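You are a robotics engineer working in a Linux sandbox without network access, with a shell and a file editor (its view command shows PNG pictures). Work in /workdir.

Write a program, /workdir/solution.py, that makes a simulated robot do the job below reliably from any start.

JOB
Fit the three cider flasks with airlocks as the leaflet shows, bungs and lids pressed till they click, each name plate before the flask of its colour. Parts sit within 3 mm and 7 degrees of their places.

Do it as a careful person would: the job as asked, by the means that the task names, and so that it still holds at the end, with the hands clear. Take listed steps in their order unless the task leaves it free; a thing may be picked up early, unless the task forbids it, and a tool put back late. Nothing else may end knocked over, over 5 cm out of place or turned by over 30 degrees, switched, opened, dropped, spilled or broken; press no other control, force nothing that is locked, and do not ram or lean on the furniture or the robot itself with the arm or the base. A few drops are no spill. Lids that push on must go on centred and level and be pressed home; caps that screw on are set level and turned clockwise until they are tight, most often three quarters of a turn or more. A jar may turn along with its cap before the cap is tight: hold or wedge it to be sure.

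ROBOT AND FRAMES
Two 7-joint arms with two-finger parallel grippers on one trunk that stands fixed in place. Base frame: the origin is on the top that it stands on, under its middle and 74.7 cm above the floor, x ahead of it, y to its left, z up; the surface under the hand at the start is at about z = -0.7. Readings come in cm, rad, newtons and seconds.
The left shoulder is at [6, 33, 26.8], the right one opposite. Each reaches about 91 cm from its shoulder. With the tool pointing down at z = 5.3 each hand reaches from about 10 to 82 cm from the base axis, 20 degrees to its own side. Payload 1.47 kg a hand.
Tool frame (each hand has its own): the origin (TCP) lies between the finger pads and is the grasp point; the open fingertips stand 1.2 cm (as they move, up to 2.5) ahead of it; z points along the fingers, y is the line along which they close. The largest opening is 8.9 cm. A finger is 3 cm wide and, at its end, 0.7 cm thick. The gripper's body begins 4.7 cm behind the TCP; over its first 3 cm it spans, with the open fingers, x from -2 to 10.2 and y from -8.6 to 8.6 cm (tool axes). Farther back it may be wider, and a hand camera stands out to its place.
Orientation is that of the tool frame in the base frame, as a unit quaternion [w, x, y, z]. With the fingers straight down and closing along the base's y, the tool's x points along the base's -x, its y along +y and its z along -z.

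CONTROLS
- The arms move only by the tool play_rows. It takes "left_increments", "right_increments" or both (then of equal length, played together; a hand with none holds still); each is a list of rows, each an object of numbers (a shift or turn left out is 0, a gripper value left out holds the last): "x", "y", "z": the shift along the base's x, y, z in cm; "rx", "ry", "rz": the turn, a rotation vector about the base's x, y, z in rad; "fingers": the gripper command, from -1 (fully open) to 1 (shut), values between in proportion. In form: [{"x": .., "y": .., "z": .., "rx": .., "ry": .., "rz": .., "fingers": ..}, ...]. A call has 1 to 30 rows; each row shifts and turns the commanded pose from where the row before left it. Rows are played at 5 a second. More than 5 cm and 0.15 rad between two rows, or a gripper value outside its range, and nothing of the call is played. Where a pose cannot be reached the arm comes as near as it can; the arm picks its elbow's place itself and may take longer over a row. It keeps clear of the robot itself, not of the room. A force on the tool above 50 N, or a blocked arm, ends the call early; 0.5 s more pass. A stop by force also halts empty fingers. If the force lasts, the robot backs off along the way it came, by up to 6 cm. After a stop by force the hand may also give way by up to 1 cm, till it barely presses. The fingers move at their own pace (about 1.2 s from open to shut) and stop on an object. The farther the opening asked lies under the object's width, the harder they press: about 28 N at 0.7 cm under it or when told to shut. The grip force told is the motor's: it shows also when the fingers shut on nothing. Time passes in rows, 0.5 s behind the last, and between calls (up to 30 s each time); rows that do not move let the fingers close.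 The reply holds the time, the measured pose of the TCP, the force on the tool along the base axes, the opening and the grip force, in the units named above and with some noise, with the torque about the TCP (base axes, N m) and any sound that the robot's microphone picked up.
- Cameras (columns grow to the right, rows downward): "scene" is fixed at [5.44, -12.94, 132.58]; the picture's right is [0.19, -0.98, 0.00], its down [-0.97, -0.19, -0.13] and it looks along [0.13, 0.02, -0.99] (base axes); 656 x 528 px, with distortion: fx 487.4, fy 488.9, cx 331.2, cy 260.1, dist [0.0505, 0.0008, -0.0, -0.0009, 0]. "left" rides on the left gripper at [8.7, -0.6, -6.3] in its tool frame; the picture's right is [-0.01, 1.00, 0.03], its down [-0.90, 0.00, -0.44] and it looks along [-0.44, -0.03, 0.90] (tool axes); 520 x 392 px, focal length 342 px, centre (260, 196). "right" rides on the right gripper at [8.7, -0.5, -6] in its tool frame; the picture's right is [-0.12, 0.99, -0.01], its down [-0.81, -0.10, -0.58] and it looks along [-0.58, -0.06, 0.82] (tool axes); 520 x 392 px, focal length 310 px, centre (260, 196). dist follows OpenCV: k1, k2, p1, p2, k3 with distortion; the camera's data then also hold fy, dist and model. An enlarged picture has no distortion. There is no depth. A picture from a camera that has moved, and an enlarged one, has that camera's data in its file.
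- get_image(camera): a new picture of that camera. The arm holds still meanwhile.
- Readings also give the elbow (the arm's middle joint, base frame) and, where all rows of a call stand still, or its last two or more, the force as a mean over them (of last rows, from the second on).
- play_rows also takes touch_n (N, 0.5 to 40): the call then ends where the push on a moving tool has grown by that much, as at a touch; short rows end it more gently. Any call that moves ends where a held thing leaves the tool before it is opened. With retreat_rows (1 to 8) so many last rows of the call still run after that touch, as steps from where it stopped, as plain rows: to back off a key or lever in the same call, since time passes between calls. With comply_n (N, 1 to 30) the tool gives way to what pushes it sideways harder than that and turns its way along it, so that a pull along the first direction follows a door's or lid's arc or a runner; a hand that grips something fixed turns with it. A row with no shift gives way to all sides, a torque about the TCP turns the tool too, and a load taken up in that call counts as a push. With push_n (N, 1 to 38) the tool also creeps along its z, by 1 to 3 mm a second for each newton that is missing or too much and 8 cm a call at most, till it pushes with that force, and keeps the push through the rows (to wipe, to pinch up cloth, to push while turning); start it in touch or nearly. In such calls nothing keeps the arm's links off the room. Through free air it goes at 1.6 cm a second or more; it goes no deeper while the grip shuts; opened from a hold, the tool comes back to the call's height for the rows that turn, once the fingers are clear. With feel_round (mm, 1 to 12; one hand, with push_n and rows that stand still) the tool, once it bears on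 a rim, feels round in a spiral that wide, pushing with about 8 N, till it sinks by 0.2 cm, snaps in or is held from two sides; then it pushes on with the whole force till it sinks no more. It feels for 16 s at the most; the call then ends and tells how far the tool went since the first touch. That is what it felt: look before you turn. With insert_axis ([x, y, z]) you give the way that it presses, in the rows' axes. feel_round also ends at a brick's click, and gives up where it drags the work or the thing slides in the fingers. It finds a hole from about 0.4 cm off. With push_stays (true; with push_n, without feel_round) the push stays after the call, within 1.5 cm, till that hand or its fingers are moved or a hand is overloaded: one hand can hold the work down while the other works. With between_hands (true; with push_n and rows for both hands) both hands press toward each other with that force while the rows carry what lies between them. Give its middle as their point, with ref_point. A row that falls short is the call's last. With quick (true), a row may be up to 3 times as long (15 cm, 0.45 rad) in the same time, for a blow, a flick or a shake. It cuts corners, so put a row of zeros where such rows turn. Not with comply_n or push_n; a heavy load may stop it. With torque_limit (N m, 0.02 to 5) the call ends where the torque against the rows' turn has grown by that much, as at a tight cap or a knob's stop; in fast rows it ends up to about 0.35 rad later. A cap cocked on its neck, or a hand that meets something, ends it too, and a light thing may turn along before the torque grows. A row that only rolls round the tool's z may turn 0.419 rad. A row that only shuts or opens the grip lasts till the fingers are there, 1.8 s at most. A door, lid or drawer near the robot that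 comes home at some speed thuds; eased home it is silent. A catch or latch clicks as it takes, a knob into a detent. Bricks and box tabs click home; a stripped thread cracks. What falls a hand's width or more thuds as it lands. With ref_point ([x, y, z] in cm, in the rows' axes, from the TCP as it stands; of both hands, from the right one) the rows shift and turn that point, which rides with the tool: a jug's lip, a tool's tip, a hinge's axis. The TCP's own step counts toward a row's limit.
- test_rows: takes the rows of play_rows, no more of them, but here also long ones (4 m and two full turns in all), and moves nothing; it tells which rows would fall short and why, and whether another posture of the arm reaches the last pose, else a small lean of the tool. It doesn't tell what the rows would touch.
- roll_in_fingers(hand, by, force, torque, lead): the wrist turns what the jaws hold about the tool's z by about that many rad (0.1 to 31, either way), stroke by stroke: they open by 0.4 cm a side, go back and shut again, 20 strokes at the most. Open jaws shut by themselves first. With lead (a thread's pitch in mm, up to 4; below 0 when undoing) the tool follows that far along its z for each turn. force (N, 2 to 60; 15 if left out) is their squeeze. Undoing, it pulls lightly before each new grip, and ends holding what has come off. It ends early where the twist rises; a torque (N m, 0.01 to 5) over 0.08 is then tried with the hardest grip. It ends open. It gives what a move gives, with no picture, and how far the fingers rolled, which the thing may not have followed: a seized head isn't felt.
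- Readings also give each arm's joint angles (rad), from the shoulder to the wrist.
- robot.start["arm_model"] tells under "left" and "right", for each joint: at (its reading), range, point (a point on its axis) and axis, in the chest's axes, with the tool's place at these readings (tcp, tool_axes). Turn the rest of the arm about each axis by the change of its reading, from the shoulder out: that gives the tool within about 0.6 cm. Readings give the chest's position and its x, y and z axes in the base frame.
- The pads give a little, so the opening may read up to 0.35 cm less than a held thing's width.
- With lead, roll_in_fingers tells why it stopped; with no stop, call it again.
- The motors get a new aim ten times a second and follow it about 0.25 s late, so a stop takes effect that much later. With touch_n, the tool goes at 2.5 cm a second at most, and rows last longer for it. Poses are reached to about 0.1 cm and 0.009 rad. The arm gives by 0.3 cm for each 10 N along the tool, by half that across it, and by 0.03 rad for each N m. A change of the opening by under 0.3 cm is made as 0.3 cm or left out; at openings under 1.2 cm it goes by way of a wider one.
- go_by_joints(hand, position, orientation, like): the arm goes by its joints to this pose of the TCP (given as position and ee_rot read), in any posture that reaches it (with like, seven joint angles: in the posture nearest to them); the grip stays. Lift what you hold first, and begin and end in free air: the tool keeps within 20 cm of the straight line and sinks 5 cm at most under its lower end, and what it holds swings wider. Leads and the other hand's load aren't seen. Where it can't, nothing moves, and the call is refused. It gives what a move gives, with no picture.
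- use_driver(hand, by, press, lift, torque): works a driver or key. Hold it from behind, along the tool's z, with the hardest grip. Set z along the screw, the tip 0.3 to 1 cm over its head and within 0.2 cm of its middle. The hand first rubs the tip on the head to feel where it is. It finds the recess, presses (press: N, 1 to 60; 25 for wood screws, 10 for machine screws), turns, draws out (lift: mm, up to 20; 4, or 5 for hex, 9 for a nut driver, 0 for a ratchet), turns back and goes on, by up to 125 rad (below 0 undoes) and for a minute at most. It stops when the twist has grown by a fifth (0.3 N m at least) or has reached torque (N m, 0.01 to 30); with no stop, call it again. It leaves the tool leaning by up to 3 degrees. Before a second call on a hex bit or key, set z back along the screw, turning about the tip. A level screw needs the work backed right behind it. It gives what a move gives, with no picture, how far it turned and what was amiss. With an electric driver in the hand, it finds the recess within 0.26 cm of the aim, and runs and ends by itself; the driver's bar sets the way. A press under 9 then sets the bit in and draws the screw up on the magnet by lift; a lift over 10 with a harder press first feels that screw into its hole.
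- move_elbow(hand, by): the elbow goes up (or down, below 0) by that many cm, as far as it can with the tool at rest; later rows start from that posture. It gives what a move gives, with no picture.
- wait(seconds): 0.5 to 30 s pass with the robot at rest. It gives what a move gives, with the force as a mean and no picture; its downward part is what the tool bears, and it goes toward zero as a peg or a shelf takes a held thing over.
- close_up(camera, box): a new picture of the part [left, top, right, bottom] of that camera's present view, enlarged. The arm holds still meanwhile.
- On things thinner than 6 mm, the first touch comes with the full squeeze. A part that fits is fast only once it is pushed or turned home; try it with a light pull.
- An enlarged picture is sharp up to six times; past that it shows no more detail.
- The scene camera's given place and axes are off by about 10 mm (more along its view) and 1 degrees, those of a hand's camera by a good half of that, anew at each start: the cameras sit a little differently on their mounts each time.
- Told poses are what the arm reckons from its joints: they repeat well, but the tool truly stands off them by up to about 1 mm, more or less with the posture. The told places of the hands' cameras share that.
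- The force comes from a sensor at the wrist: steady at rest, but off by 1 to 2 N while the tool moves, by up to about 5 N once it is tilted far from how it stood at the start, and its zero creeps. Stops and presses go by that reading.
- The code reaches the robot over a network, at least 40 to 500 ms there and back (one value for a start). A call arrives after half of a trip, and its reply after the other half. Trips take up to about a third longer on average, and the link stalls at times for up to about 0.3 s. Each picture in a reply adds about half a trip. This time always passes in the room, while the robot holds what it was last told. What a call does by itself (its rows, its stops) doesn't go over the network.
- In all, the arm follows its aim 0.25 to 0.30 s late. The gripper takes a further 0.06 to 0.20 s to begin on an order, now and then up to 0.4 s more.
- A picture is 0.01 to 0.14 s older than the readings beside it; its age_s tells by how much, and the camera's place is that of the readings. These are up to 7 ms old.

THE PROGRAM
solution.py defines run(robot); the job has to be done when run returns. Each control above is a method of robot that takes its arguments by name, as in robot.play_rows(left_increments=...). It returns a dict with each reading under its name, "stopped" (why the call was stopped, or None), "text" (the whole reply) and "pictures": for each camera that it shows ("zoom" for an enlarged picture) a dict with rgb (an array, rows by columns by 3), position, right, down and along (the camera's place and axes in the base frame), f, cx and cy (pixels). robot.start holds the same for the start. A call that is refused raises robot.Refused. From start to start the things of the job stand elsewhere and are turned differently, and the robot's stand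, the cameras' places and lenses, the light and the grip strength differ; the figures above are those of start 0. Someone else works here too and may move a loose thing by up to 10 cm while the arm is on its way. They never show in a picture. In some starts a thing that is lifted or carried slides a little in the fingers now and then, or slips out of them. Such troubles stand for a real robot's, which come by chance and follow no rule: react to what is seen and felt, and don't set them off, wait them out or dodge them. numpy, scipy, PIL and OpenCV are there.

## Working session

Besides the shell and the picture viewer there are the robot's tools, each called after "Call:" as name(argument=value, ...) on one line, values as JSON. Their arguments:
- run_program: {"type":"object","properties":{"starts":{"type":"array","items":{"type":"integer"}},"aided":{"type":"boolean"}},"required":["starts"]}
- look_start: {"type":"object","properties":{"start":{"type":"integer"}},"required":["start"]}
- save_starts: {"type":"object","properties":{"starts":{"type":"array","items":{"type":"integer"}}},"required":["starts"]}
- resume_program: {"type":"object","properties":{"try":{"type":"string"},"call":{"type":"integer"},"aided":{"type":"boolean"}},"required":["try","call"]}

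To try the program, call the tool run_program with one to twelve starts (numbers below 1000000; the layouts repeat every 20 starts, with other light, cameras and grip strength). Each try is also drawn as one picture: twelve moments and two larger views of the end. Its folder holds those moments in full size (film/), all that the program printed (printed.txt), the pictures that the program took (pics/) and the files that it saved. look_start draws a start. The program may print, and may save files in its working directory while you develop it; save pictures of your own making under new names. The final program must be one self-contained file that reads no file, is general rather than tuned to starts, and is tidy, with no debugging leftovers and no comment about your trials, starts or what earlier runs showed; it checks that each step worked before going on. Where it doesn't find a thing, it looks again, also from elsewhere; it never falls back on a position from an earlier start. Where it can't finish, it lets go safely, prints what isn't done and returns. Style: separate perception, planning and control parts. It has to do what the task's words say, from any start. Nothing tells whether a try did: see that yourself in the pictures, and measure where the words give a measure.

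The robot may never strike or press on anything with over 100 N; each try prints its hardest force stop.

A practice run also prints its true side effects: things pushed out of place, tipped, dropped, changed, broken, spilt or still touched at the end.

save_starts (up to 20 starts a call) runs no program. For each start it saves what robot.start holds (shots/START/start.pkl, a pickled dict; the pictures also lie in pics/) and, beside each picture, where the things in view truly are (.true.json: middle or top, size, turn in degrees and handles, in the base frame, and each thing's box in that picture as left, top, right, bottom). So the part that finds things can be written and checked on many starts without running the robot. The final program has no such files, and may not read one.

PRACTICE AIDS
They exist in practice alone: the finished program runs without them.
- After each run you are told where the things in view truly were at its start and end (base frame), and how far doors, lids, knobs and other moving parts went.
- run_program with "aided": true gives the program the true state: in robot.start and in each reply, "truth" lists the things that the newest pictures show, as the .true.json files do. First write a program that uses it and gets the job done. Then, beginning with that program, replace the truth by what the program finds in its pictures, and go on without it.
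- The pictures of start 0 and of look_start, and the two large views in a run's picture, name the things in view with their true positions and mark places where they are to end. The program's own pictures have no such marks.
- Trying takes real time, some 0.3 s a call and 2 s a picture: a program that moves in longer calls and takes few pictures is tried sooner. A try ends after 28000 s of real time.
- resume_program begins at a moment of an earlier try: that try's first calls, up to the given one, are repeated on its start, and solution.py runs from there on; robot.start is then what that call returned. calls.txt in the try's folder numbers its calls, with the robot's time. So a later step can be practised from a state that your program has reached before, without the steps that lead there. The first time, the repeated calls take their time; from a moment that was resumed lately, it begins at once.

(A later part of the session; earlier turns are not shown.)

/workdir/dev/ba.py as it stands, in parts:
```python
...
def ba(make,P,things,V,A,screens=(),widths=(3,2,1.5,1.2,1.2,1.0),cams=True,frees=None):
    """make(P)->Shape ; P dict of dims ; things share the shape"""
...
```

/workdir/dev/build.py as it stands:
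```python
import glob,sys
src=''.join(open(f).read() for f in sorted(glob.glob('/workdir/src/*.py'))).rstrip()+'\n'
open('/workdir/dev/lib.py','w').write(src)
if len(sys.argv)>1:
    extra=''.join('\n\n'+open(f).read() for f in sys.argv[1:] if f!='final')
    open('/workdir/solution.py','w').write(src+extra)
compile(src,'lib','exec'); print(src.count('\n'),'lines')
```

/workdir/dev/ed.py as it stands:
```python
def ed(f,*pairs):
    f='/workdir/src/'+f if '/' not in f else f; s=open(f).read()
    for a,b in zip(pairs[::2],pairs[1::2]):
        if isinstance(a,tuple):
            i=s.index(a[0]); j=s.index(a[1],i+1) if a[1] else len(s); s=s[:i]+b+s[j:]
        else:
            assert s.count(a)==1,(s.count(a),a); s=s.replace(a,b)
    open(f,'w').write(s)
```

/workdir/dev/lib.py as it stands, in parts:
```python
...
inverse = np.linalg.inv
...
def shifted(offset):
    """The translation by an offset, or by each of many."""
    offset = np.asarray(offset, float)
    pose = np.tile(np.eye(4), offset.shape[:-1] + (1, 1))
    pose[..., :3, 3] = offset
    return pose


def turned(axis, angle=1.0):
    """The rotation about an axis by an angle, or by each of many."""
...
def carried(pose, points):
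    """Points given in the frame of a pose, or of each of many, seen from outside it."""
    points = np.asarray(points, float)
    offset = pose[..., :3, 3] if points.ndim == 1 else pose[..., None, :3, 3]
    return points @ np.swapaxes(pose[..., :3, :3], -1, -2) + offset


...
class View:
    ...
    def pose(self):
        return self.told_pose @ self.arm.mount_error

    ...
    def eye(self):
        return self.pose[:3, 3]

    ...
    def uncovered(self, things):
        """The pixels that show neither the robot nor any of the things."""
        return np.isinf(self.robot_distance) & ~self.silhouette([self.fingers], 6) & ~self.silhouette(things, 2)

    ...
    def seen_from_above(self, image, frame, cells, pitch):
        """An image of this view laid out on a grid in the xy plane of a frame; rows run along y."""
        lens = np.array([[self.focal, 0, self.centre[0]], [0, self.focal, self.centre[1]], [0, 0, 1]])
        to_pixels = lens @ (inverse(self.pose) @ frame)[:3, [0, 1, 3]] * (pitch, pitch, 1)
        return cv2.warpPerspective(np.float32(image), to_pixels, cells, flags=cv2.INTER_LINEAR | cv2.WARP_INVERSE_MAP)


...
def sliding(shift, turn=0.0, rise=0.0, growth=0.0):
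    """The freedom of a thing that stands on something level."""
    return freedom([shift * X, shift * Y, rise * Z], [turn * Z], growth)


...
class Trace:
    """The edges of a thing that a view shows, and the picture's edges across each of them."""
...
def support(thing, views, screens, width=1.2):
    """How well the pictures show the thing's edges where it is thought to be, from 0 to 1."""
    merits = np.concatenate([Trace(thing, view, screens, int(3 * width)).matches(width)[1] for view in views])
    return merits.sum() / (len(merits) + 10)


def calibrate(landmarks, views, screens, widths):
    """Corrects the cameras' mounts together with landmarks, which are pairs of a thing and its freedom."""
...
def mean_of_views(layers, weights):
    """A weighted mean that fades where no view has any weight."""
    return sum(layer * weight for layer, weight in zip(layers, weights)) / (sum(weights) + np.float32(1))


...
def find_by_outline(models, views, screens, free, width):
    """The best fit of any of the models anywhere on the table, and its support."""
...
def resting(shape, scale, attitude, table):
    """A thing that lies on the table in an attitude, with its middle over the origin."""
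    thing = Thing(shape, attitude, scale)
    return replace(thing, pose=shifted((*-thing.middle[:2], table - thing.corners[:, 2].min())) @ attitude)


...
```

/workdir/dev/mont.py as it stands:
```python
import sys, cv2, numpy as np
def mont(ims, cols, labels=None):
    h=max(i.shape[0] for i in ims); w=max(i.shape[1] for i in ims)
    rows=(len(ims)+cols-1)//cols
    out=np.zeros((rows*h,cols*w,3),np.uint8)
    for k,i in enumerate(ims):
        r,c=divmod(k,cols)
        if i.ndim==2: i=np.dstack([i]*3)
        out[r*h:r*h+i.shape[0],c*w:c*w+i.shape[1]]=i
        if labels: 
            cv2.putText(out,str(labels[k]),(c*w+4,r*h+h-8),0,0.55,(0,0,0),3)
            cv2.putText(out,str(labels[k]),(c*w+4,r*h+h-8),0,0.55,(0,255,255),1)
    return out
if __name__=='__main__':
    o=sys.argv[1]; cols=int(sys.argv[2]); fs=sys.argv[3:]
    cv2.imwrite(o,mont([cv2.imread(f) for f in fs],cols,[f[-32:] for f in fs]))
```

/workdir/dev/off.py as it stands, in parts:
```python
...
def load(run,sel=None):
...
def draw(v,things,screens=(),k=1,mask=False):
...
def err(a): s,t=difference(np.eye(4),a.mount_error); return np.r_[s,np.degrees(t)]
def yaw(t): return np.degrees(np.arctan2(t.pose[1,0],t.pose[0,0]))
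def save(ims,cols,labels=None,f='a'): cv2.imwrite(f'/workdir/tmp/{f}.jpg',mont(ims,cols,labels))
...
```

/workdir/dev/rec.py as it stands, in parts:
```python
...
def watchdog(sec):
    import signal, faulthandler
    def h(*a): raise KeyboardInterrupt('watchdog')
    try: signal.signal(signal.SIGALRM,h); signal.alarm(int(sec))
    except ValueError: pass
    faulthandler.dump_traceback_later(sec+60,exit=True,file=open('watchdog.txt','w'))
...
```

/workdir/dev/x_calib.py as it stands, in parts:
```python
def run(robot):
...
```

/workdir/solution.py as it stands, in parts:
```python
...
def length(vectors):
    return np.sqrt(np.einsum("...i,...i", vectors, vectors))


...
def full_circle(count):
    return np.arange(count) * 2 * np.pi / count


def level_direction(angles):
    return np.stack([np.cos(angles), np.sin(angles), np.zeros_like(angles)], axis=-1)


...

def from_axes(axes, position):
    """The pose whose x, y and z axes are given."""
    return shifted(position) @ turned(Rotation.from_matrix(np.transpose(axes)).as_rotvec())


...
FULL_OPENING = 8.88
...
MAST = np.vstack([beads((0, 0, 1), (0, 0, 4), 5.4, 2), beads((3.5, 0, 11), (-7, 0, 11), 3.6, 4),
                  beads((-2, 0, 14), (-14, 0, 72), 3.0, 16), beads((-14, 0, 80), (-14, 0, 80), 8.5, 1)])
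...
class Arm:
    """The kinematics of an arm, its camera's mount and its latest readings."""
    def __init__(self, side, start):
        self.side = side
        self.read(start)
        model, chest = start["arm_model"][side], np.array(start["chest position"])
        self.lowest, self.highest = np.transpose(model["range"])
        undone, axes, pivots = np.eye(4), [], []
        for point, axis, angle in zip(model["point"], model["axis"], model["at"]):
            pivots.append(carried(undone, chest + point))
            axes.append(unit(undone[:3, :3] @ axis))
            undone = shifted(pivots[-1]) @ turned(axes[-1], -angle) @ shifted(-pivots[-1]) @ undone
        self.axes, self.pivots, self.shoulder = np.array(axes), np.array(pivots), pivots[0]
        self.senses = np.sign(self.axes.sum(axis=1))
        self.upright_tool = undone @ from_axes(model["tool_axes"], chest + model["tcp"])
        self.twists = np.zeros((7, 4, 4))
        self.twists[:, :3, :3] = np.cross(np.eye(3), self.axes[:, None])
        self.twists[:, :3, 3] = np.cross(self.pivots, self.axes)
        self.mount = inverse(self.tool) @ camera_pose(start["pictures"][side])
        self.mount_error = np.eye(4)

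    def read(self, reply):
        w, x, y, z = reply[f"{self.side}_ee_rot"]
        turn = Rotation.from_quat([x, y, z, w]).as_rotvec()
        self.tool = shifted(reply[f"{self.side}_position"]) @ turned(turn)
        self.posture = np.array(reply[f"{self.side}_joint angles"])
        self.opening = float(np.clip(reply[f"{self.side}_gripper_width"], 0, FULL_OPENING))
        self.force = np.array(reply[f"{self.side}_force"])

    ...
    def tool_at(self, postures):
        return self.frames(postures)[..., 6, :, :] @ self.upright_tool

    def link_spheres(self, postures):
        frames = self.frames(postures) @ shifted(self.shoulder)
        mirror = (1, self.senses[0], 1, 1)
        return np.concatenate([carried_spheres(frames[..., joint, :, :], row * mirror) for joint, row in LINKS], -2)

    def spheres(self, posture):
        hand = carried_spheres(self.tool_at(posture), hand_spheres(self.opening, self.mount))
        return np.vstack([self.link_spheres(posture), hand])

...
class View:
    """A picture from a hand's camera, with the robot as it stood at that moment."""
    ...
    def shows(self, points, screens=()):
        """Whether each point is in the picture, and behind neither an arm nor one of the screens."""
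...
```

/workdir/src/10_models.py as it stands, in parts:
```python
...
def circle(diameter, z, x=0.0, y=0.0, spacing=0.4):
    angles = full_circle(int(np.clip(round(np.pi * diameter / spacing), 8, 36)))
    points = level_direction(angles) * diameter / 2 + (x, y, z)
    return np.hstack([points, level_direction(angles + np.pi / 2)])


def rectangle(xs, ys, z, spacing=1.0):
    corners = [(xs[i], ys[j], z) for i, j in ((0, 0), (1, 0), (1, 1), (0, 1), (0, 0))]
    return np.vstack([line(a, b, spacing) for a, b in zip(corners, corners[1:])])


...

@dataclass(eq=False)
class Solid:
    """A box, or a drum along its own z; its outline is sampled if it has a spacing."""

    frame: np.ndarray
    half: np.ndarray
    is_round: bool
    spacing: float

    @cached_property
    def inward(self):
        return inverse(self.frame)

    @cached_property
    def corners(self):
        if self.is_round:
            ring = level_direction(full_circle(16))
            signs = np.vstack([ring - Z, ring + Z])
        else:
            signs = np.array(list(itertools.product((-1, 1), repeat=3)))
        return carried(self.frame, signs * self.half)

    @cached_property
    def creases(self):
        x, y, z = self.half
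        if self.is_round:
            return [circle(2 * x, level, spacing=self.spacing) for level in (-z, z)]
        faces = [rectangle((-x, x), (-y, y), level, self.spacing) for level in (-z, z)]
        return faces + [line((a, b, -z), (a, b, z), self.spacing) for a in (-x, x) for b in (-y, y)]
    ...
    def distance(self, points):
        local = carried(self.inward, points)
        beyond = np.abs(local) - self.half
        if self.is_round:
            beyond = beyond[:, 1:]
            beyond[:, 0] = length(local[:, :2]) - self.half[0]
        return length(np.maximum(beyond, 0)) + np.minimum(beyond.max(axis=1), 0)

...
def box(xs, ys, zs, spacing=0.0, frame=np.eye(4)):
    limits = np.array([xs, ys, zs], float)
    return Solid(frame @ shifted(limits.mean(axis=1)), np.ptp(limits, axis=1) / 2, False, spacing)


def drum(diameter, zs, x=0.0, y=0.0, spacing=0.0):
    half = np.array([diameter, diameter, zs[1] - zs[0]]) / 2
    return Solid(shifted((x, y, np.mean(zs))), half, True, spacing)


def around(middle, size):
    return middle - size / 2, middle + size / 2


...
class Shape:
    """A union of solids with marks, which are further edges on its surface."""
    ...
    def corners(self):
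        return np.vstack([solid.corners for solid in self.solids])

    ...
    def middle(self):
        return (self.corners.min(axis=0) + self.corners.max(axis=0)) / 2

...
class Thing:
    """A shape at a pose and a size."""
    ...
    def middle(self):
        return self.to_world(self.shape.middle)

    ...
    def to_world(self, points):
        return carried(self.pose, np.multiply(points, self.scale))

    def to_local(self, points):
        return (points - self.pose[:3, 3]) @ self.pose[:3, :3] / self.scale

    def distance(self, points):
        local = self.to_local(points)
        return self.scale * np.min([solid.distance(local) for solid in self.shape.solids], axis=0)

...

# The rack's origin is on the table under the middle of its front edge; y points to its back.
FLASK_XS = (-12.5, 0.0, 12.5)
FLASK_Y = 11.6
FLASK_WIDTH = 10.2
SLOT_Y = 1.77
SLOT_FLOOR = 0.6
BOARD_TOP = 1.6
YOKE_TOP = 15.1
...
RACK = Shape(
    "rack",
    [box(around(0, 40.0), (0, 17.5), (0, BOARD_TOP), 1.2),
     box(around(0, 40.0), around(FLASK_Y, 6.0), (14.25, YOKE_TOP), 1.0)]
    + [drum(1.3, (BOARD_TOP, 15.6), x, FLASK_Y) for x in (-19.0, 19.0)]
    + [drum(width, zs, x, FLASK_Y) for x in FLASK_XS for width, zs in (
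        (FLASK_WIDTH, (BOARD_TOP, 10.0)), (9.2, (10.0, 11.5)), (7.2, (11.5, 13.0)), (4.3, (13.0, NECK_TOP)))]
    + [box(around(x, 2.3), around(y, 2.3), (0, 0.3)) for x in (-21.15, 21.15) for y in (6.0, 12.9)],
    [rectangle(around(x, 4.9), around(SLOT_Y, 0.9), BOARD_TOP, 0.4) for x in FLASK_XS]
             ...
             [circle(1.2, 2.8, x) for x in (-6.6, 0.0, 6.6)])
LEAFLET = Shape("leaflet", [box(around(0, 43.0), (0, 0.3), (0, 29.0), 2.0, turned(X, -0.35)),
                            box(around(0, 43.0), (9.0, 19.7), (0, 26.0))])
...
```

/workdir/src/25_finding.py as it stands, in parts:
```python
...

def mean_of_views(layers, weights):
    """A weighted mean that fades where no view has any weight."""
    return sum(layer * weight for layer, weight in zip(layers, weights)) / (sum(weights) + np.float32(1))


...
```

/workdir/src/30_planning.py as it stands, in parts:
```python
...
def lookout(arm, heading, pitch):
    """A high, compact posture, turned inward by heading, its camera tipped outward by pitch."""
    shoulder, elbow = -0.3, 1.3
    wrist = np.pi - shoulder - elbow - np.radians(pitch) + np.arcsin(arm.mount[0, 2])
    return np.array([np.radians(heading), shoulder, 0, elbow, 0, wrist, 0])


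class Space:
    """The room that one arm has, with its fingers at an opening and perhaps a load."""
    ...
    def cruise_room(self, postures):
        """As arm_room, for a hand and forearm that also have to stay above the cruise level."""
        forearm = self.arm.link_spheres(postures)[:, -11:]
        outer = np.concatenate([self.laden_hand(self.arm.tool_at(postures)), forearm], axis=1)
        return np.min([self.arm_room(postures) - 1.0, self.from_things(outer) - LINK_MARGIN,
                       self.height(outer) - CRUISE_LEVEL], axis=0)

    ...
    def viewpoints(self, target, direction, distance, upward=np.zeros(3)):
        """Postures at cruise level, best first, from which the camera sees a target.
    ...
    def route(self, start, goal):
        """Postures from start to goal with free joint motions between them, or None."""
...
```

View /workdir/tmp/lay.png

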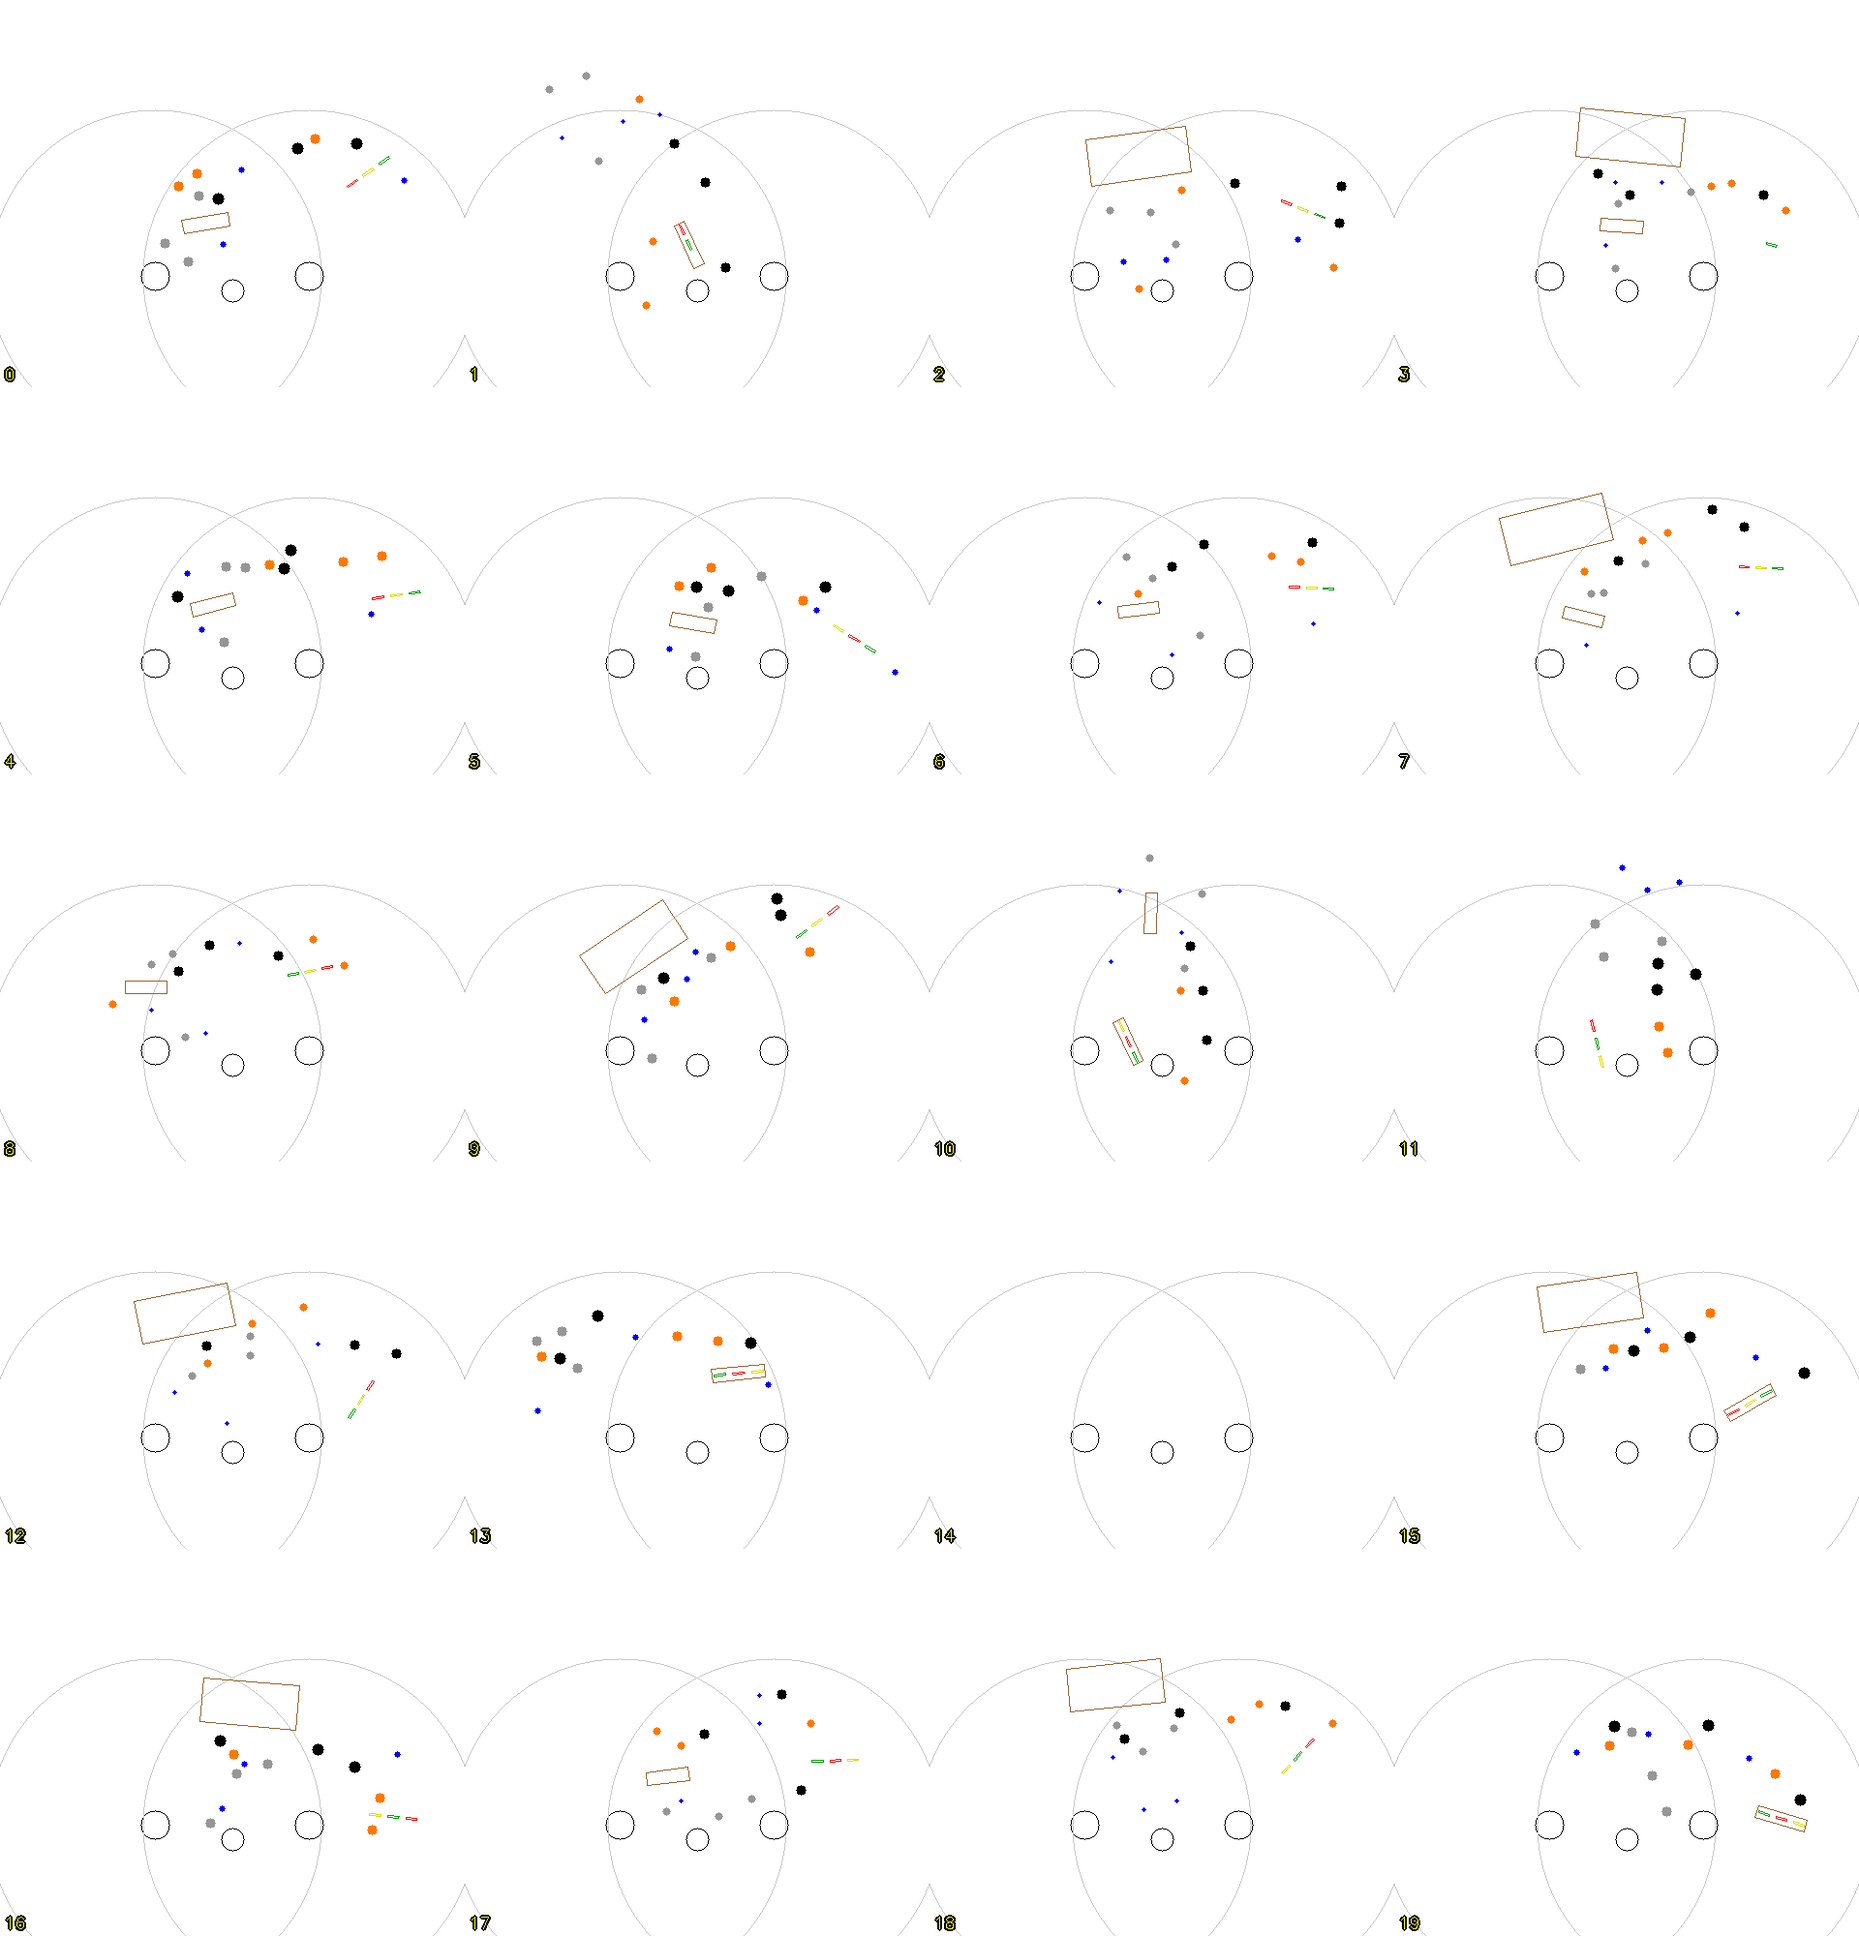

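```bash
cd /workdir && cat > tmp/t2.py <<'E'
import sys; sys.path.insert(0,'/workdir/dev')
from off import *
ims=[]
for run,sel in(('runs/010_start41',range(9)),('runs/010_start42',None),('runs/010_start54',None),('runs/008_start33',None),('runs/008_start35',None),('runs/011_start74',range(5))):
    try: A,V,T=load(run,sel)
    except Exception as e:
        L=pickle.load(open(run+'/log.pkl','rb')); A,V,T=load(run,[i for i,l in enumerate(L['log']) if l['cam']!='scene'])
    W=[v for v in V if v.focal<400]
    fr=sliding(1.2,0.05,0.3,0.04); r,s=find_by_outline([resting(RACK,1,np.eye(4),-.5)],W,(),fr,3.0)
    calibrate([(r,fr)],W,(),(10,8,8,6,6,4,3,2,1.5)); print(run,len(W),r.pose[:3,3],round(yaw(r),2),round(r.scale,3),round(support(r,W,()),3),[err(a) for a in A.values()])
    F=r.pose@shifted((-100,-50,0)); L=[v.seen_from_above(v.rgb,F,(600,420),1/3) for v in W]; M=[20*v.seen_from_above(v.uncovered([r]),F,(600,420),1/3)[...,None] for v in W]
    ims.append(np.uint8(mean_of_views(L,M))[::-1,:,::-1])
save(ims,2)
E
python tmp/t2.py
```

```text
runs/010_start41 9 [41.24 31.66 -0.89] -149.22 0.925 0.651 [array([-0.16,  0.07, -0.15, -0.79, -0.24, -0.25]), array([ 0.33,  0.03,  0.07,  0.99, -0.05, -0.16])]
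runs/010_start42 13 [ 15.85 -29.4   -0.25] -86.3 0.981 0.634 [array([-0.18, -0.36, -0.13,  0.63, -0.6 ,  0.51]), array([-0.19, -0.12,  0.66,  0.06, -0.2 , -0.13])]
runs/010_start54 13 [ 27.91 -27.95  -0.42] -82.04 1.003 0.671 [array([ 0.46,  0.16,  0.12, -0.5 ,  0.21,  0.78]), array([ 0.49,  0.12,  0.29, -0.44,  0.02, -0.36])]
runs/008_start33 14 [21.89 22.3  -0.48] -85.7 1.05 0.707 [array([-0.04, -0.1 ,  0.82,  0.59, -0.21, -0.3 ]), array([ 0.26,  0.29, -1.4 ,  0.16,  0.03, -0.27])]
runs/008_start35 18 [ 23.26 -28.17  -0.3 ] -83.19 1.046 0.642 [array([ 0.92, -0.03, -0.07,  0.41,  0.24,  0.25]), array([-0.1 , -0.48,  0.64,  0.04,  0.1 ,  0.19])]
runs/011_start74 5 [ 28.08 -27.96  -0.41] -82.07 1.006 0.73 [array([-0.  , -0.61, -0.73, -0.17,  0.04, -0.06]), array([-0.23, -0.58,  0.55,  0.21, -0.19,  0.27])]
```

View /workdir/tmp/a.jpg

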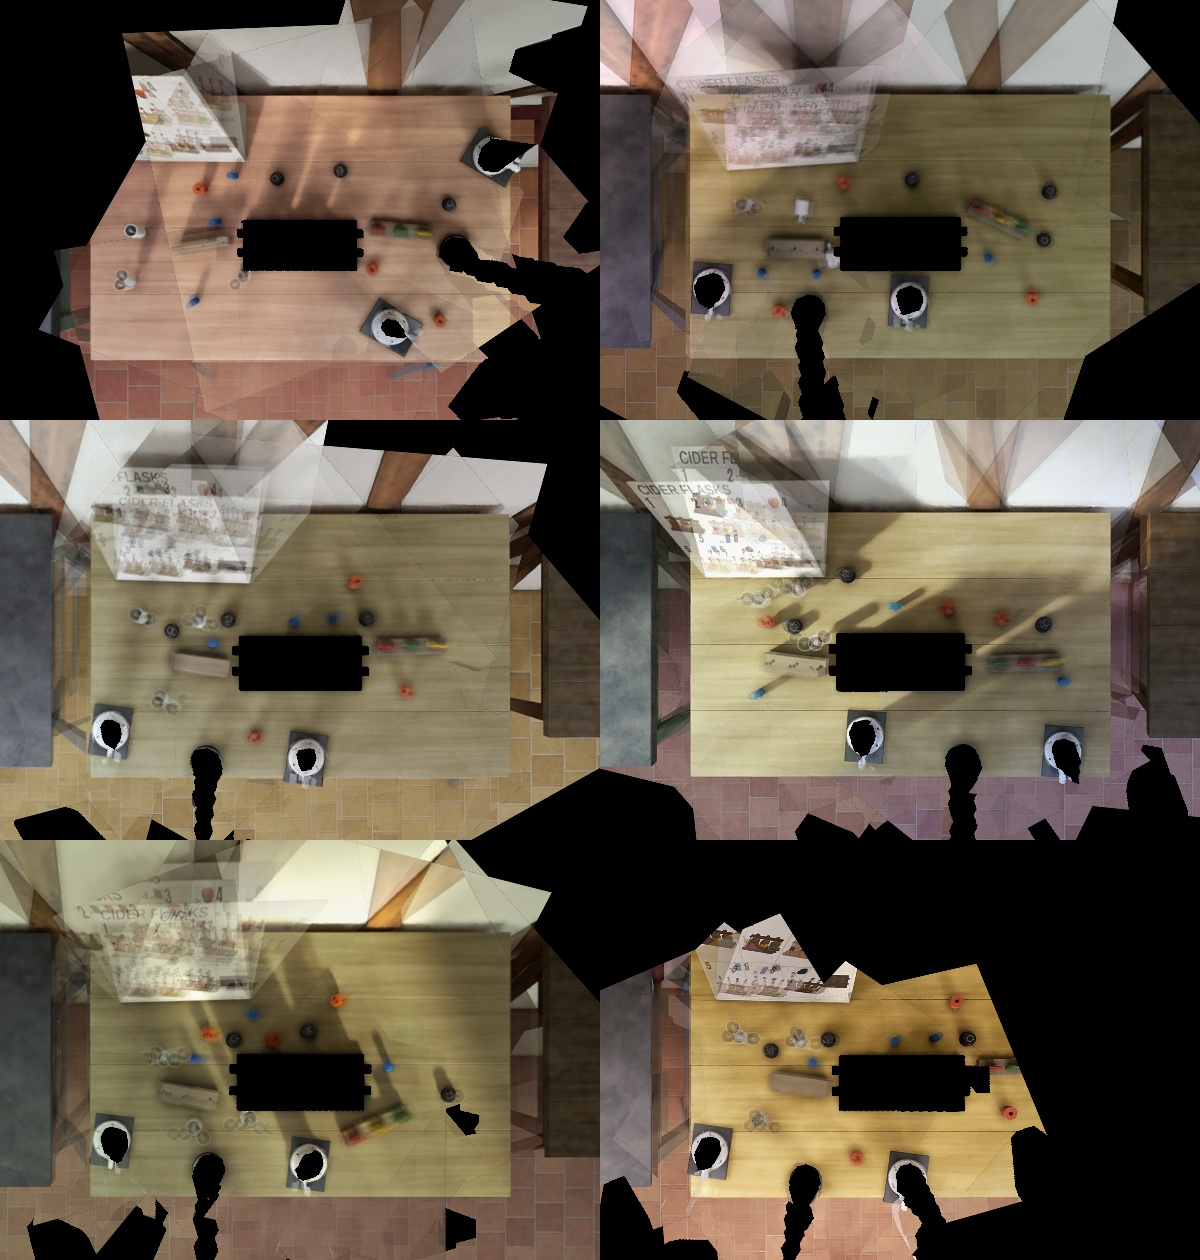

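```bash
cd /workdir && cat > tmp/t2.py <<'E'
import sys; sys.path.insert(0,'/workdir/dev')
from ba import *
ims=[]
def bench(l,w): return Shape('bench',[box(around(0,l),around(0,w),(-3,0))],[np.vstack([rectangle(around(0,l),around(0,w),0,3)])])
def leaf(w,h,a): return Shape('leaflet',[box(around(0,w),(0,.2),(0,h),2.0,turned(X,-a/10))])
for run,sel in(('runs/010_start41',range(9)),('runs/010_start42',None),('runs/010_start54',None),('runs/008_start33',None),('runs/008_start35',None)):
    try: A,V,T=load(run,sel)
    except Exception as e:
        L=pickle.load(open(run+'/log.pkl','rb')); A,V,T=load(run,[i for i,l in enumerate(L['log']) if l['cam']!='scene'])
    W=[v for v in V if v.focal<400]
    fr=sliding(1.2,0.05,0.3,0.04); r,s=find_by_outline([resting(RACK,1,np.eye(4),-.5)],W,(),fr,3.0)
    calibrate([(r,fr)],W,(),(10,8,8,6,6,4,3,2,1.5))
    b=Thing(bench(140,88),r.pose@shifted((0,8.75*r.scale+6,0)))
    ba(bench,dict(l=140.,w=88.),[b],W,A,screens=[r],frees=[sliding(1,.02)],cams=False); print(run,'bench in rack',carried(inverse(r.pose),b.pose[:3,3]),r.scale,yaw(b)-yaw(r))
    for t in T:
        if t['name']=='leaflet':
            print(t); s=t['size'][0]/43
            l=Thing(leaf(43,33.5,6.28),shifted((*t['centre'][:2],r.pose[2,3]))@turned(Z,np.radians(t['yaw']))@shifted((0,-t['size'][1]/2,0)),s)
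            print('leaflet in bench',b.to_local(l.pose[:3,3]),yaw(l)-yaw(b))
            ba(leaf,dict(w=43.,h=33.5,a=6.28),[l],W,A,screens=[r],frees=[sliding(1,.02)],cams=False,widths=(6,4,3,2,1.5))
            v=max(W,key=lambda v:Trace(l,v,(),3).share_shown); ims.append(draw(v,[l,b],k=1.3))
    F=shifted((-14,13,r.pose[2,3])); L=[v.seen_from_above(v.rgb,F,(400,400),.1) for v in W]; M=[20*v.seen_from_above(v.uncovered([r]),F,(400,400),.1)[...,None] for v in W]
    if run[-2:] in('33','41'): ims.append(cv2.resize(np.uint8(mean_of_views(L,M))[::-1,:,::-1],(400,400)))
ims=[cv2.copyMakeBorder(i,0,510-i.shape[0],0,676-i.shape[1],0) for i in ims]
save(ims,2)
E
python tmp/t2.py
```

```text
rms 0.37 l=139.934(0.097) w=88.100(0.059)
runs/010_start41 bench in rack [-0.04 13.87 -0.  ] 0.9248036276367971 -0.008476204249745933
rms 0.39 l=140.045(0.065) w=87.924(0.053)
runs/010_start42 bench in rack [-0.1  14.39 -0.  ] 0.98061891952148 -0.014883579102672684
{'name': 'leaflet', 'centre': [57.8, 10.0, 13.2], 'size': [43.4, 19.9, 27.4], 'yaw': -82.0, 'tilt': 0, 'foot_top_z': [-0.5, 26.9]}
leaflet in bench [-35.77  20.09   0.  ] 4.3116866058719125
rms 0.77 w=43.102(0.043) h=35.603(0.094) a=5.086(0.029)
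rms 0.36 l=139.586(0.071) w=87.804(0.069)
runs/010_start54 bench in rack [-0.04 14.56  0.  ] 1.0028422673587007 0.04393692609939137
rms 0.42 l=140.024(0.044) w=88.022(0.060)
runs/008_start33 bench in rack [ 0.01 15.   -0.  ] 1.0499319654387407 -0.023819945602667758
rms 0.33 l=140.066(0.060) w=88.152(0.051)
runs/008_start35 bench in rack [-0.01 15.   -0.  ] 1.045855930698585 0.0015774170493614292
{'name': 'leaflet', 'centre': [64.4, 15.6, 13.4], 'size': [43.3, 19.9, 27.4], 'yaw': -82.0, 'tilt': 0, 'foot_top_z': [-0.2, 27.1]}
leaflet in bench [-38.36  21.09   0.  ] 1.1892096190449308
rms 0.58 w=43.092(0.041) h=34.250(0.194) a=5.065(0.028)
```

View /workdir/tmp/a.jpg

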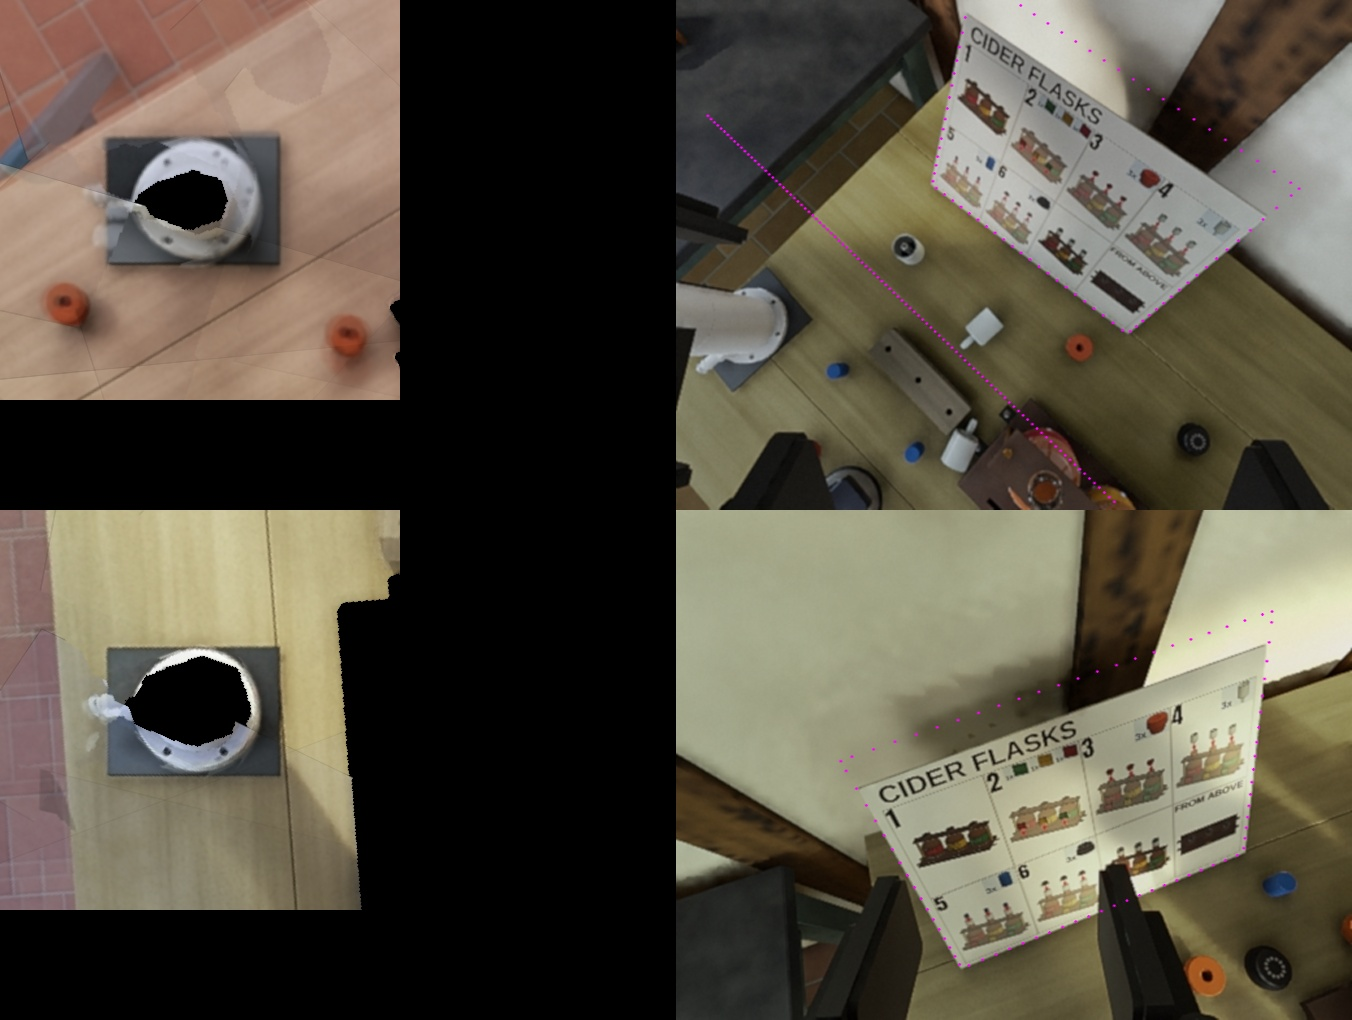

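```bash
cd /workdir && PYTHONPATH=dev python - <<'E'
from ed import ed
ed('10_models.py',('LEAFLET = ',None),'''LEAFLET = Shape("leaflet", [box(around(0, 43.0), (0, 0.2), (0, 31.1), 2.0, turned(X, -0.507)),
                            box(around(0, 40.0), (8.0, 19.7), (0, 13.0)),
                            box(around(0, 40.0), (14.0, 17.0), (0, 24.0))])
ARM_FOOT = Shape("foot of an arm", [box((-9.4, 8.1), around(0, 13.0), (0, 0.6)), drum(12.8, (0, 3.0)),
                                    box((-11.0, 0), around(0, 5.0), (0, 8.0))])

# The rack is screwed to a bench that stands against a wall; both have their origin under the rack's middle.
BENCH = Shape("bench", [box(around(0, 140.0), (-38.2, 49.8), (-0.1, 0), 3.0)])
WALL = Shape("wall", [box(around(0, 600), (46.0, 150), (-100, 200))])


@dataclass(eq=False, kw_only=True)
class Kind(Shape):
    """A kind of part. Its origin is in the middle of its foot."""

    seat: tuple  # y and z of its place in the rack
    depth: float  # how far it goes into, or over, what takes it
    grips: tuple  # for each way to hold it: spin of the fingers, width, and how low they may reach
    is_round: bool = True
    clicks: bool = False
    let_go: float = 0.0  # how far above its place the fingers have to leave it

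    @cached_property
    def height(self):
        return self.corners[:, 2].max()


# A plate's name faces its -y.
PLATES = {colour: Kind(f"{colour} name plate", [box(around(0, 4.81), around(0, 0.8), (0, 4.62), 0.3)],
                       seat=(SLOT_Y, 0.6), depth=1.0, is_round=False,
                       grips=tuple((spin, width, 2.9) for spin, width in zip(full_circle(4), (0.8, 4.81) * 2)))
          for colour in ("red", "yellow", "green")}
BUNG = Kind("bung",
            [drum(3.95, (1.38, 3.0), spacing=0.35), drum(2.93, (0.55, 1.38), spacing=0.35),
             drum(2.6, (0, 0.55), spacing=0.35)],
            [circle(1.3, 3.0), circle(1.3, 0.0), circle(3.95, 3.0, spacing=0.7)],
            seat=(FLASK_Y, 16.32), depth=1.38, grips=((0, 3.95, 1.75),), clicks=True)
CUP = Kind("cup",
           [drum(4.03, (2.5, 7.35), spacing=0.35), drum(0.92, (0, 2.5), spacing=0.35), drum(0.95, (7.35, 7.8))],
           [circle(3.7, 7.35), circle(0.6, 7.8)],
           seat=(FLASK_Y, 16.82), depth=2.5, grips=((0, 4.03, 4.3),))
BELL = Kind("bell", [drum(2.45, (0, 3.58), spacing=0.25)], [circle(2.15, 0.0), circle(2.45, 3.58, spacing=0.6)],
            seat=(FLASK_Y, 21.25), depth=3.37, grips=((0, 2.45, 2.5),), let_go=0.8)
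LID = Kind("lid", [drum(4.85, (0, 1.16), spacing=0.4), drum(3.92, (1.16, 2.45), spacing=0.4)],
           [circle(4.4, 0.0), circle(3.92, 2.45, spacing=0.7)],
           seat=(FLASK_Y, 23.2), depth=0.97, grips=((0, 3.92, 1.35),), clicks=True)


''','SLOT_FLOOR = 0.6\n','','''# The rack's origin is on the table under the middle of its front edge; y points to its back.''',
'''# The rack's origin is on the table under its middle; y points to its back.''',
'FLASK_Y = 11.6','FLASK_Y = 2.85','SLOT_Y = 1.77','SLOT_Y = -6.98','(0, 17.5), (0, BOARD_TOP)','around(0, 17.5), (0, BOARD_TOP)','for y in (6.0, 12.9)','for y in (-2.75, 4.15)')
ed('25_finding.py',('@dataclass\nclass World','def mean_of'),'''@dataclass
class World:
    """What is known of the bench and the things on it."""

    rack: Thing = None
    fixtures: list = field(default_factory=list)
    loose: list = field(default_factory=list)
    fitted: dict = field(default_factory=dict)

    @property
    def table(self):
        return self.rack.pose[2, 3] if self.rack else -0.5

    @property
    def bench(self):
        return Thing(BENCH, self.rack.pose)

    def things(self, but=()):
        known = [self.rack, *self.fixtures, *self.loose, *self.fitted.values()]
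        return [thing for thing in known if thing and thing not in but]

    def seat(self, kind, flask):
        """A part of a kind as it is to end up at a flask."""
        return replace(self.rack, shape=kind,
                       pose=self.rack.pose @ shifted(self.rack.scale * np.array([FLASK_XS[flask], *kind.seat])))


''')
E
cat > src/40_control.py <<'E'
# ======================================================================================
# Control: the arms and their cameras
# ======================================================================================


class Setback(Exception):
    """A step did not work out; what comes next depends on what is then seen."""


class Driver:
    """Moves one arm at a time, and keeps the other one out of its way."""

    def __init__(self, robot, world):
        self.robot, self.world = robot, world
        self.arms = [Arm(side, robot.start) for side in ("left", "right")]

    def other(self, arm):
        return self.arms[arm is self.arms[0]]

    def call(self, control, **arguments):
        try:
            reply = getattr(self.robot, control)(**arguments)
        except self.robot.Refused as refusal:
            raise Setback(f"{control} was refused: {refusal}") from refusal
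        if "left_position" in reply:
            for arm in self.arms:
                arm.read(reply)
        return reply

    def look(self, arm):
        picture = self.call("get_image", camera=arm.side)["pictures"][arm.side]
        other = self.other(arm)
        return View(picture, arm, np.vstack([MAST, arm.link_spheres(arm.posture), other.spheres(other.posture)]))

    def travel(self, arm, posture):
        """Takes an arm to a posture by its joints, at cruise level."""
        other = self.other(arm)
        stops = Space(self.world, arm, other.spheres(other.posture), arm.opening).route(arm.posture, posture)
        if stops is None:
            raise Setback(f"the {arm.side} arm has no free way")
        for stop in stops:
            tool = arm.tool_at(stop)
            x, y, z, w = Rotation.from_matrix(tool[:3, :3]).as_quat().tolist()
            reply = self.call("go_by_joints", hand=arm.side, position=tool[:3, 3].tolist(),
                              orientation=[w, x, y, z], like=stop.tolist())
            if reply["stopped"]:
                raise Setback(reply["stopped"])

    def park(self, arm):
        posture = parking(self.world, arm)
        if np.abs(arm.posture - posture).max() > 0.3:
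            self.travel(arm, posture)

    def space(self, arm, opening, **details):
        other = self.other(arm)
        return Space(self.world, arm, other.spheres(parking(self.world, other)), opening, **details)

    def look_at(self, arms, target, direction, distance, upward=np.zeros(3)):
        """A view of a target by the first of the arms that can take one."""
        for arm in arms:
            postures = self.space(arm, arm.opening).viewpoints(target, direction, distance, upward)
            if len(postures):
                self.park(self.other(arm))
                self.travel(arm, postures[0])
                return self.look(arm)
        raise Setback("no camera can be brought to see a place")


E
cat >> src/30_planning.py <<'E'
def parking(world, arm):
    """The lookout that is turned farthest outward and still clear of the wall."""
    postures = np.array([lookout(arm, heading, -15) for heading in range(-80, 81, 10)])
    room = Space(world, arm, MAST, FULL_OPENING).cruise_room(postures)
    return postures[np.argmax(np.minimum(np.minimum.accumulate(room[::-1])[::-1], 1.0))]


E
cat > dev/x_survey.py <<'E'
RACK_SIGHTS = ((-90, 40, 90), (0, 35, 180), (90, 25, -90), (180, 35, 0))
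def run(robot):
    import sys; sys.path.insert(0,'/workdir/dev')
    from rec import Rec, watchdog
    watchdog(400); robot=Rec(robot); world=World(); d=Driver(robot,world); V=[]
    try:
        own=lambda a:np.degrees(np.arctan2(*(a.tool[:3,3]-a.shoulder)[1::-1]))*a.senses[0]
        H={a:min(30,own(a)) for a in d.arms}; print(H.values())
        for a in sorted(d.arms,key=lambda a:-a.tool[2,3]): d.travel(a,lookout(a,H[a],-12)); V.append(d.look(a))
        fr=sliding(1.2,0.05,0.3,0.04)
        r,sc=find_by_outline([resting(RACK,1,np.eye(4),-.5)],V,(),fr,3.0); print(r.pose[:3,3],sc)
        calibrate([(r,fr)],V,(),(8,6,4,3,2,1.5)); sc=support(r,V,()); print(r.pose[:3,3],r.scale,sc)
        if sc<.45: print('NO RACK'); return
        world.rack=r; world.fixtures=[Thing(WALL,r.pose)]+[Thing(ARM_FOOT,shifted((*a.shoulder[:2],world.table))) for a in d.arms]
        print([parking(world,a)[0].round(2) for a in d.arms])
        R=r.pose[:3,:3]
        for a in sorted(d.arms,key=lambda a:-length(a.shoulder-r.middle)):
            for az,ze,up in np.radians(RACK_SIGHTS):
                try: V.append(d.look_at([a],r.to_world((0,0,7)),R@(np.cos(ze)*Z+np.sin(ze)*level_direction(az)),46,R@level_direction(up)))
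                except Setback as e: print(e)
        calibrate([(r,fr)],V,(),(12,10,8,8,6,6,4,3,2,1.5,1.2)); print(r.pose[:3,3],r.scale,np.round([support(r,[v],()) for v in V],2))
        G=world.bench.to_world(np.stack(np.meshgrid(np.arange(-68,69,2.),np.arange(-36,40,2.),[1.]),-1)[:,:,0]); P=G.reshape(-1,3)
        free=np.min([t.distance(P) for t in world.things()],0)>1.5; free&=length(P[:,:2])>7.5
        for k in range(4):
            seen=sum(v.shows(P,world.things()+[v.fingers])*(length(P-v.eye)<95) for v in V); need=np.float32(free&(seen<1)).reshape(G.shape[:2]); B=cv2.GaussianBlur(need,(0,0),6)
            i=np.unravel_index((B*need).argmax(),B.shape); print(need.sum(),world.bench.to_local(G[i]))
            if need.sum()<25: break
            free&=length(P-G[i])>6
            try: V.append(d.look_at(sorted(d.arms,key=lambda a:length(a.shoulder-G[i])),G[i],Z,55))
            except Setback as e: print(e); free&=length(P-G[i])>20
    finally: robot.save()
E
cat > dev/mock.py <<'E'
"""kinematic stand-in: pictures come from the nearest logged view"""
from off import *
class Mock:
    class Refused(Exception): pass
    def __init__(s,run):
        L=pickle.load(open(run+'/log.pkl','rb')); s.start=L['start']; s.L=L['log']; s.state={k:v for k,v in s.start.items() if k!='pictures'}; s.A={k:Arm(k,s.start) for k in('left','right')}; s.n=0
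    def put(s,h,q):
        T=s.A[h].tool_at(q); x,y,z,w=Rotation.from_matrix(T[:3,:3]).as_quat()
        s.state.update({h+'_position':T[:3,3],h+'_ee_rot':[w,x,y,z],h+'_joint angles':np.array(q),'stopped':None,'text':''}); s.A[h].read(s.state); s.n+=1; assert s.n<3000; return dict(s.state)
    def go_by_joints(s,hand,position,orientation,like): return s.put(hand,np.array(like))
    def get_image(s,camera):
        a=s.A[camera]; C=a.tool@a.mount
        return dict(pictures={camera:min((l['pic'] for l in s.L if l['cam']==camera),key=lambda p:length(p['position']-C[:3,3]))})
E
python dev/build.py dev/x_survey.py && cd tmp && timeout 300 python - <<'E'
import sys; sys.path[:0]=['/workdir/dev','/workdir']
from mock import Mock
import solution
solution.run(Mock('/workdir/runs/010_start41'))
solution.run(Mock('/workdir/runs/010_start42'))
E
```

```text
1051 lines
dict_values([np.float64(-21.190070212810163), 30])
[46.32 24.7  -0.31] 0.6987660864285931
[46.05 24.62 -0.01] 0.9094647200161392 0.6120296832888542
[np.float64(-1.4), np.float64(0.52)]
[45.11 24.84 -0.54] 0.9185015552055796 [0.46 0.64 0.   0.   0.52 0.52 0.64 0.62 0.   0.64]
1011.0 [-68.  38.   1.]
517.0 [-68. -36.   1.]
298.0 [-68.  30.   1.]
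282.0 [-62. -36.   1.]
  # calls 31 pics 14 sim 0 robot wall 0 own 4
dict_values([30, np.float64(-86.89319753091337)])
[ 23.22 -28.7    0.08] 0.6462986050006002
[ 24.07 -28.76  -0.1 ] 0.9787448621137009 0.6804934104891249
[np.float64(-1.4), np.float64(-1.4)]
[ 24.51 -28.69  -1.77] 0.9876041374003173 [0.63 0.62 0.62 0.62 0.62 0.62 0.59 0.59 0.59 0.59]
201.0 [68. 38.  1.]
174.0 [62. 38.  1.]
163.0 [66. 32.  1.]
139.0 [56. 36.  1.]
  # calls 34 pics 14 sim 0 robot wall 0 own 4
```

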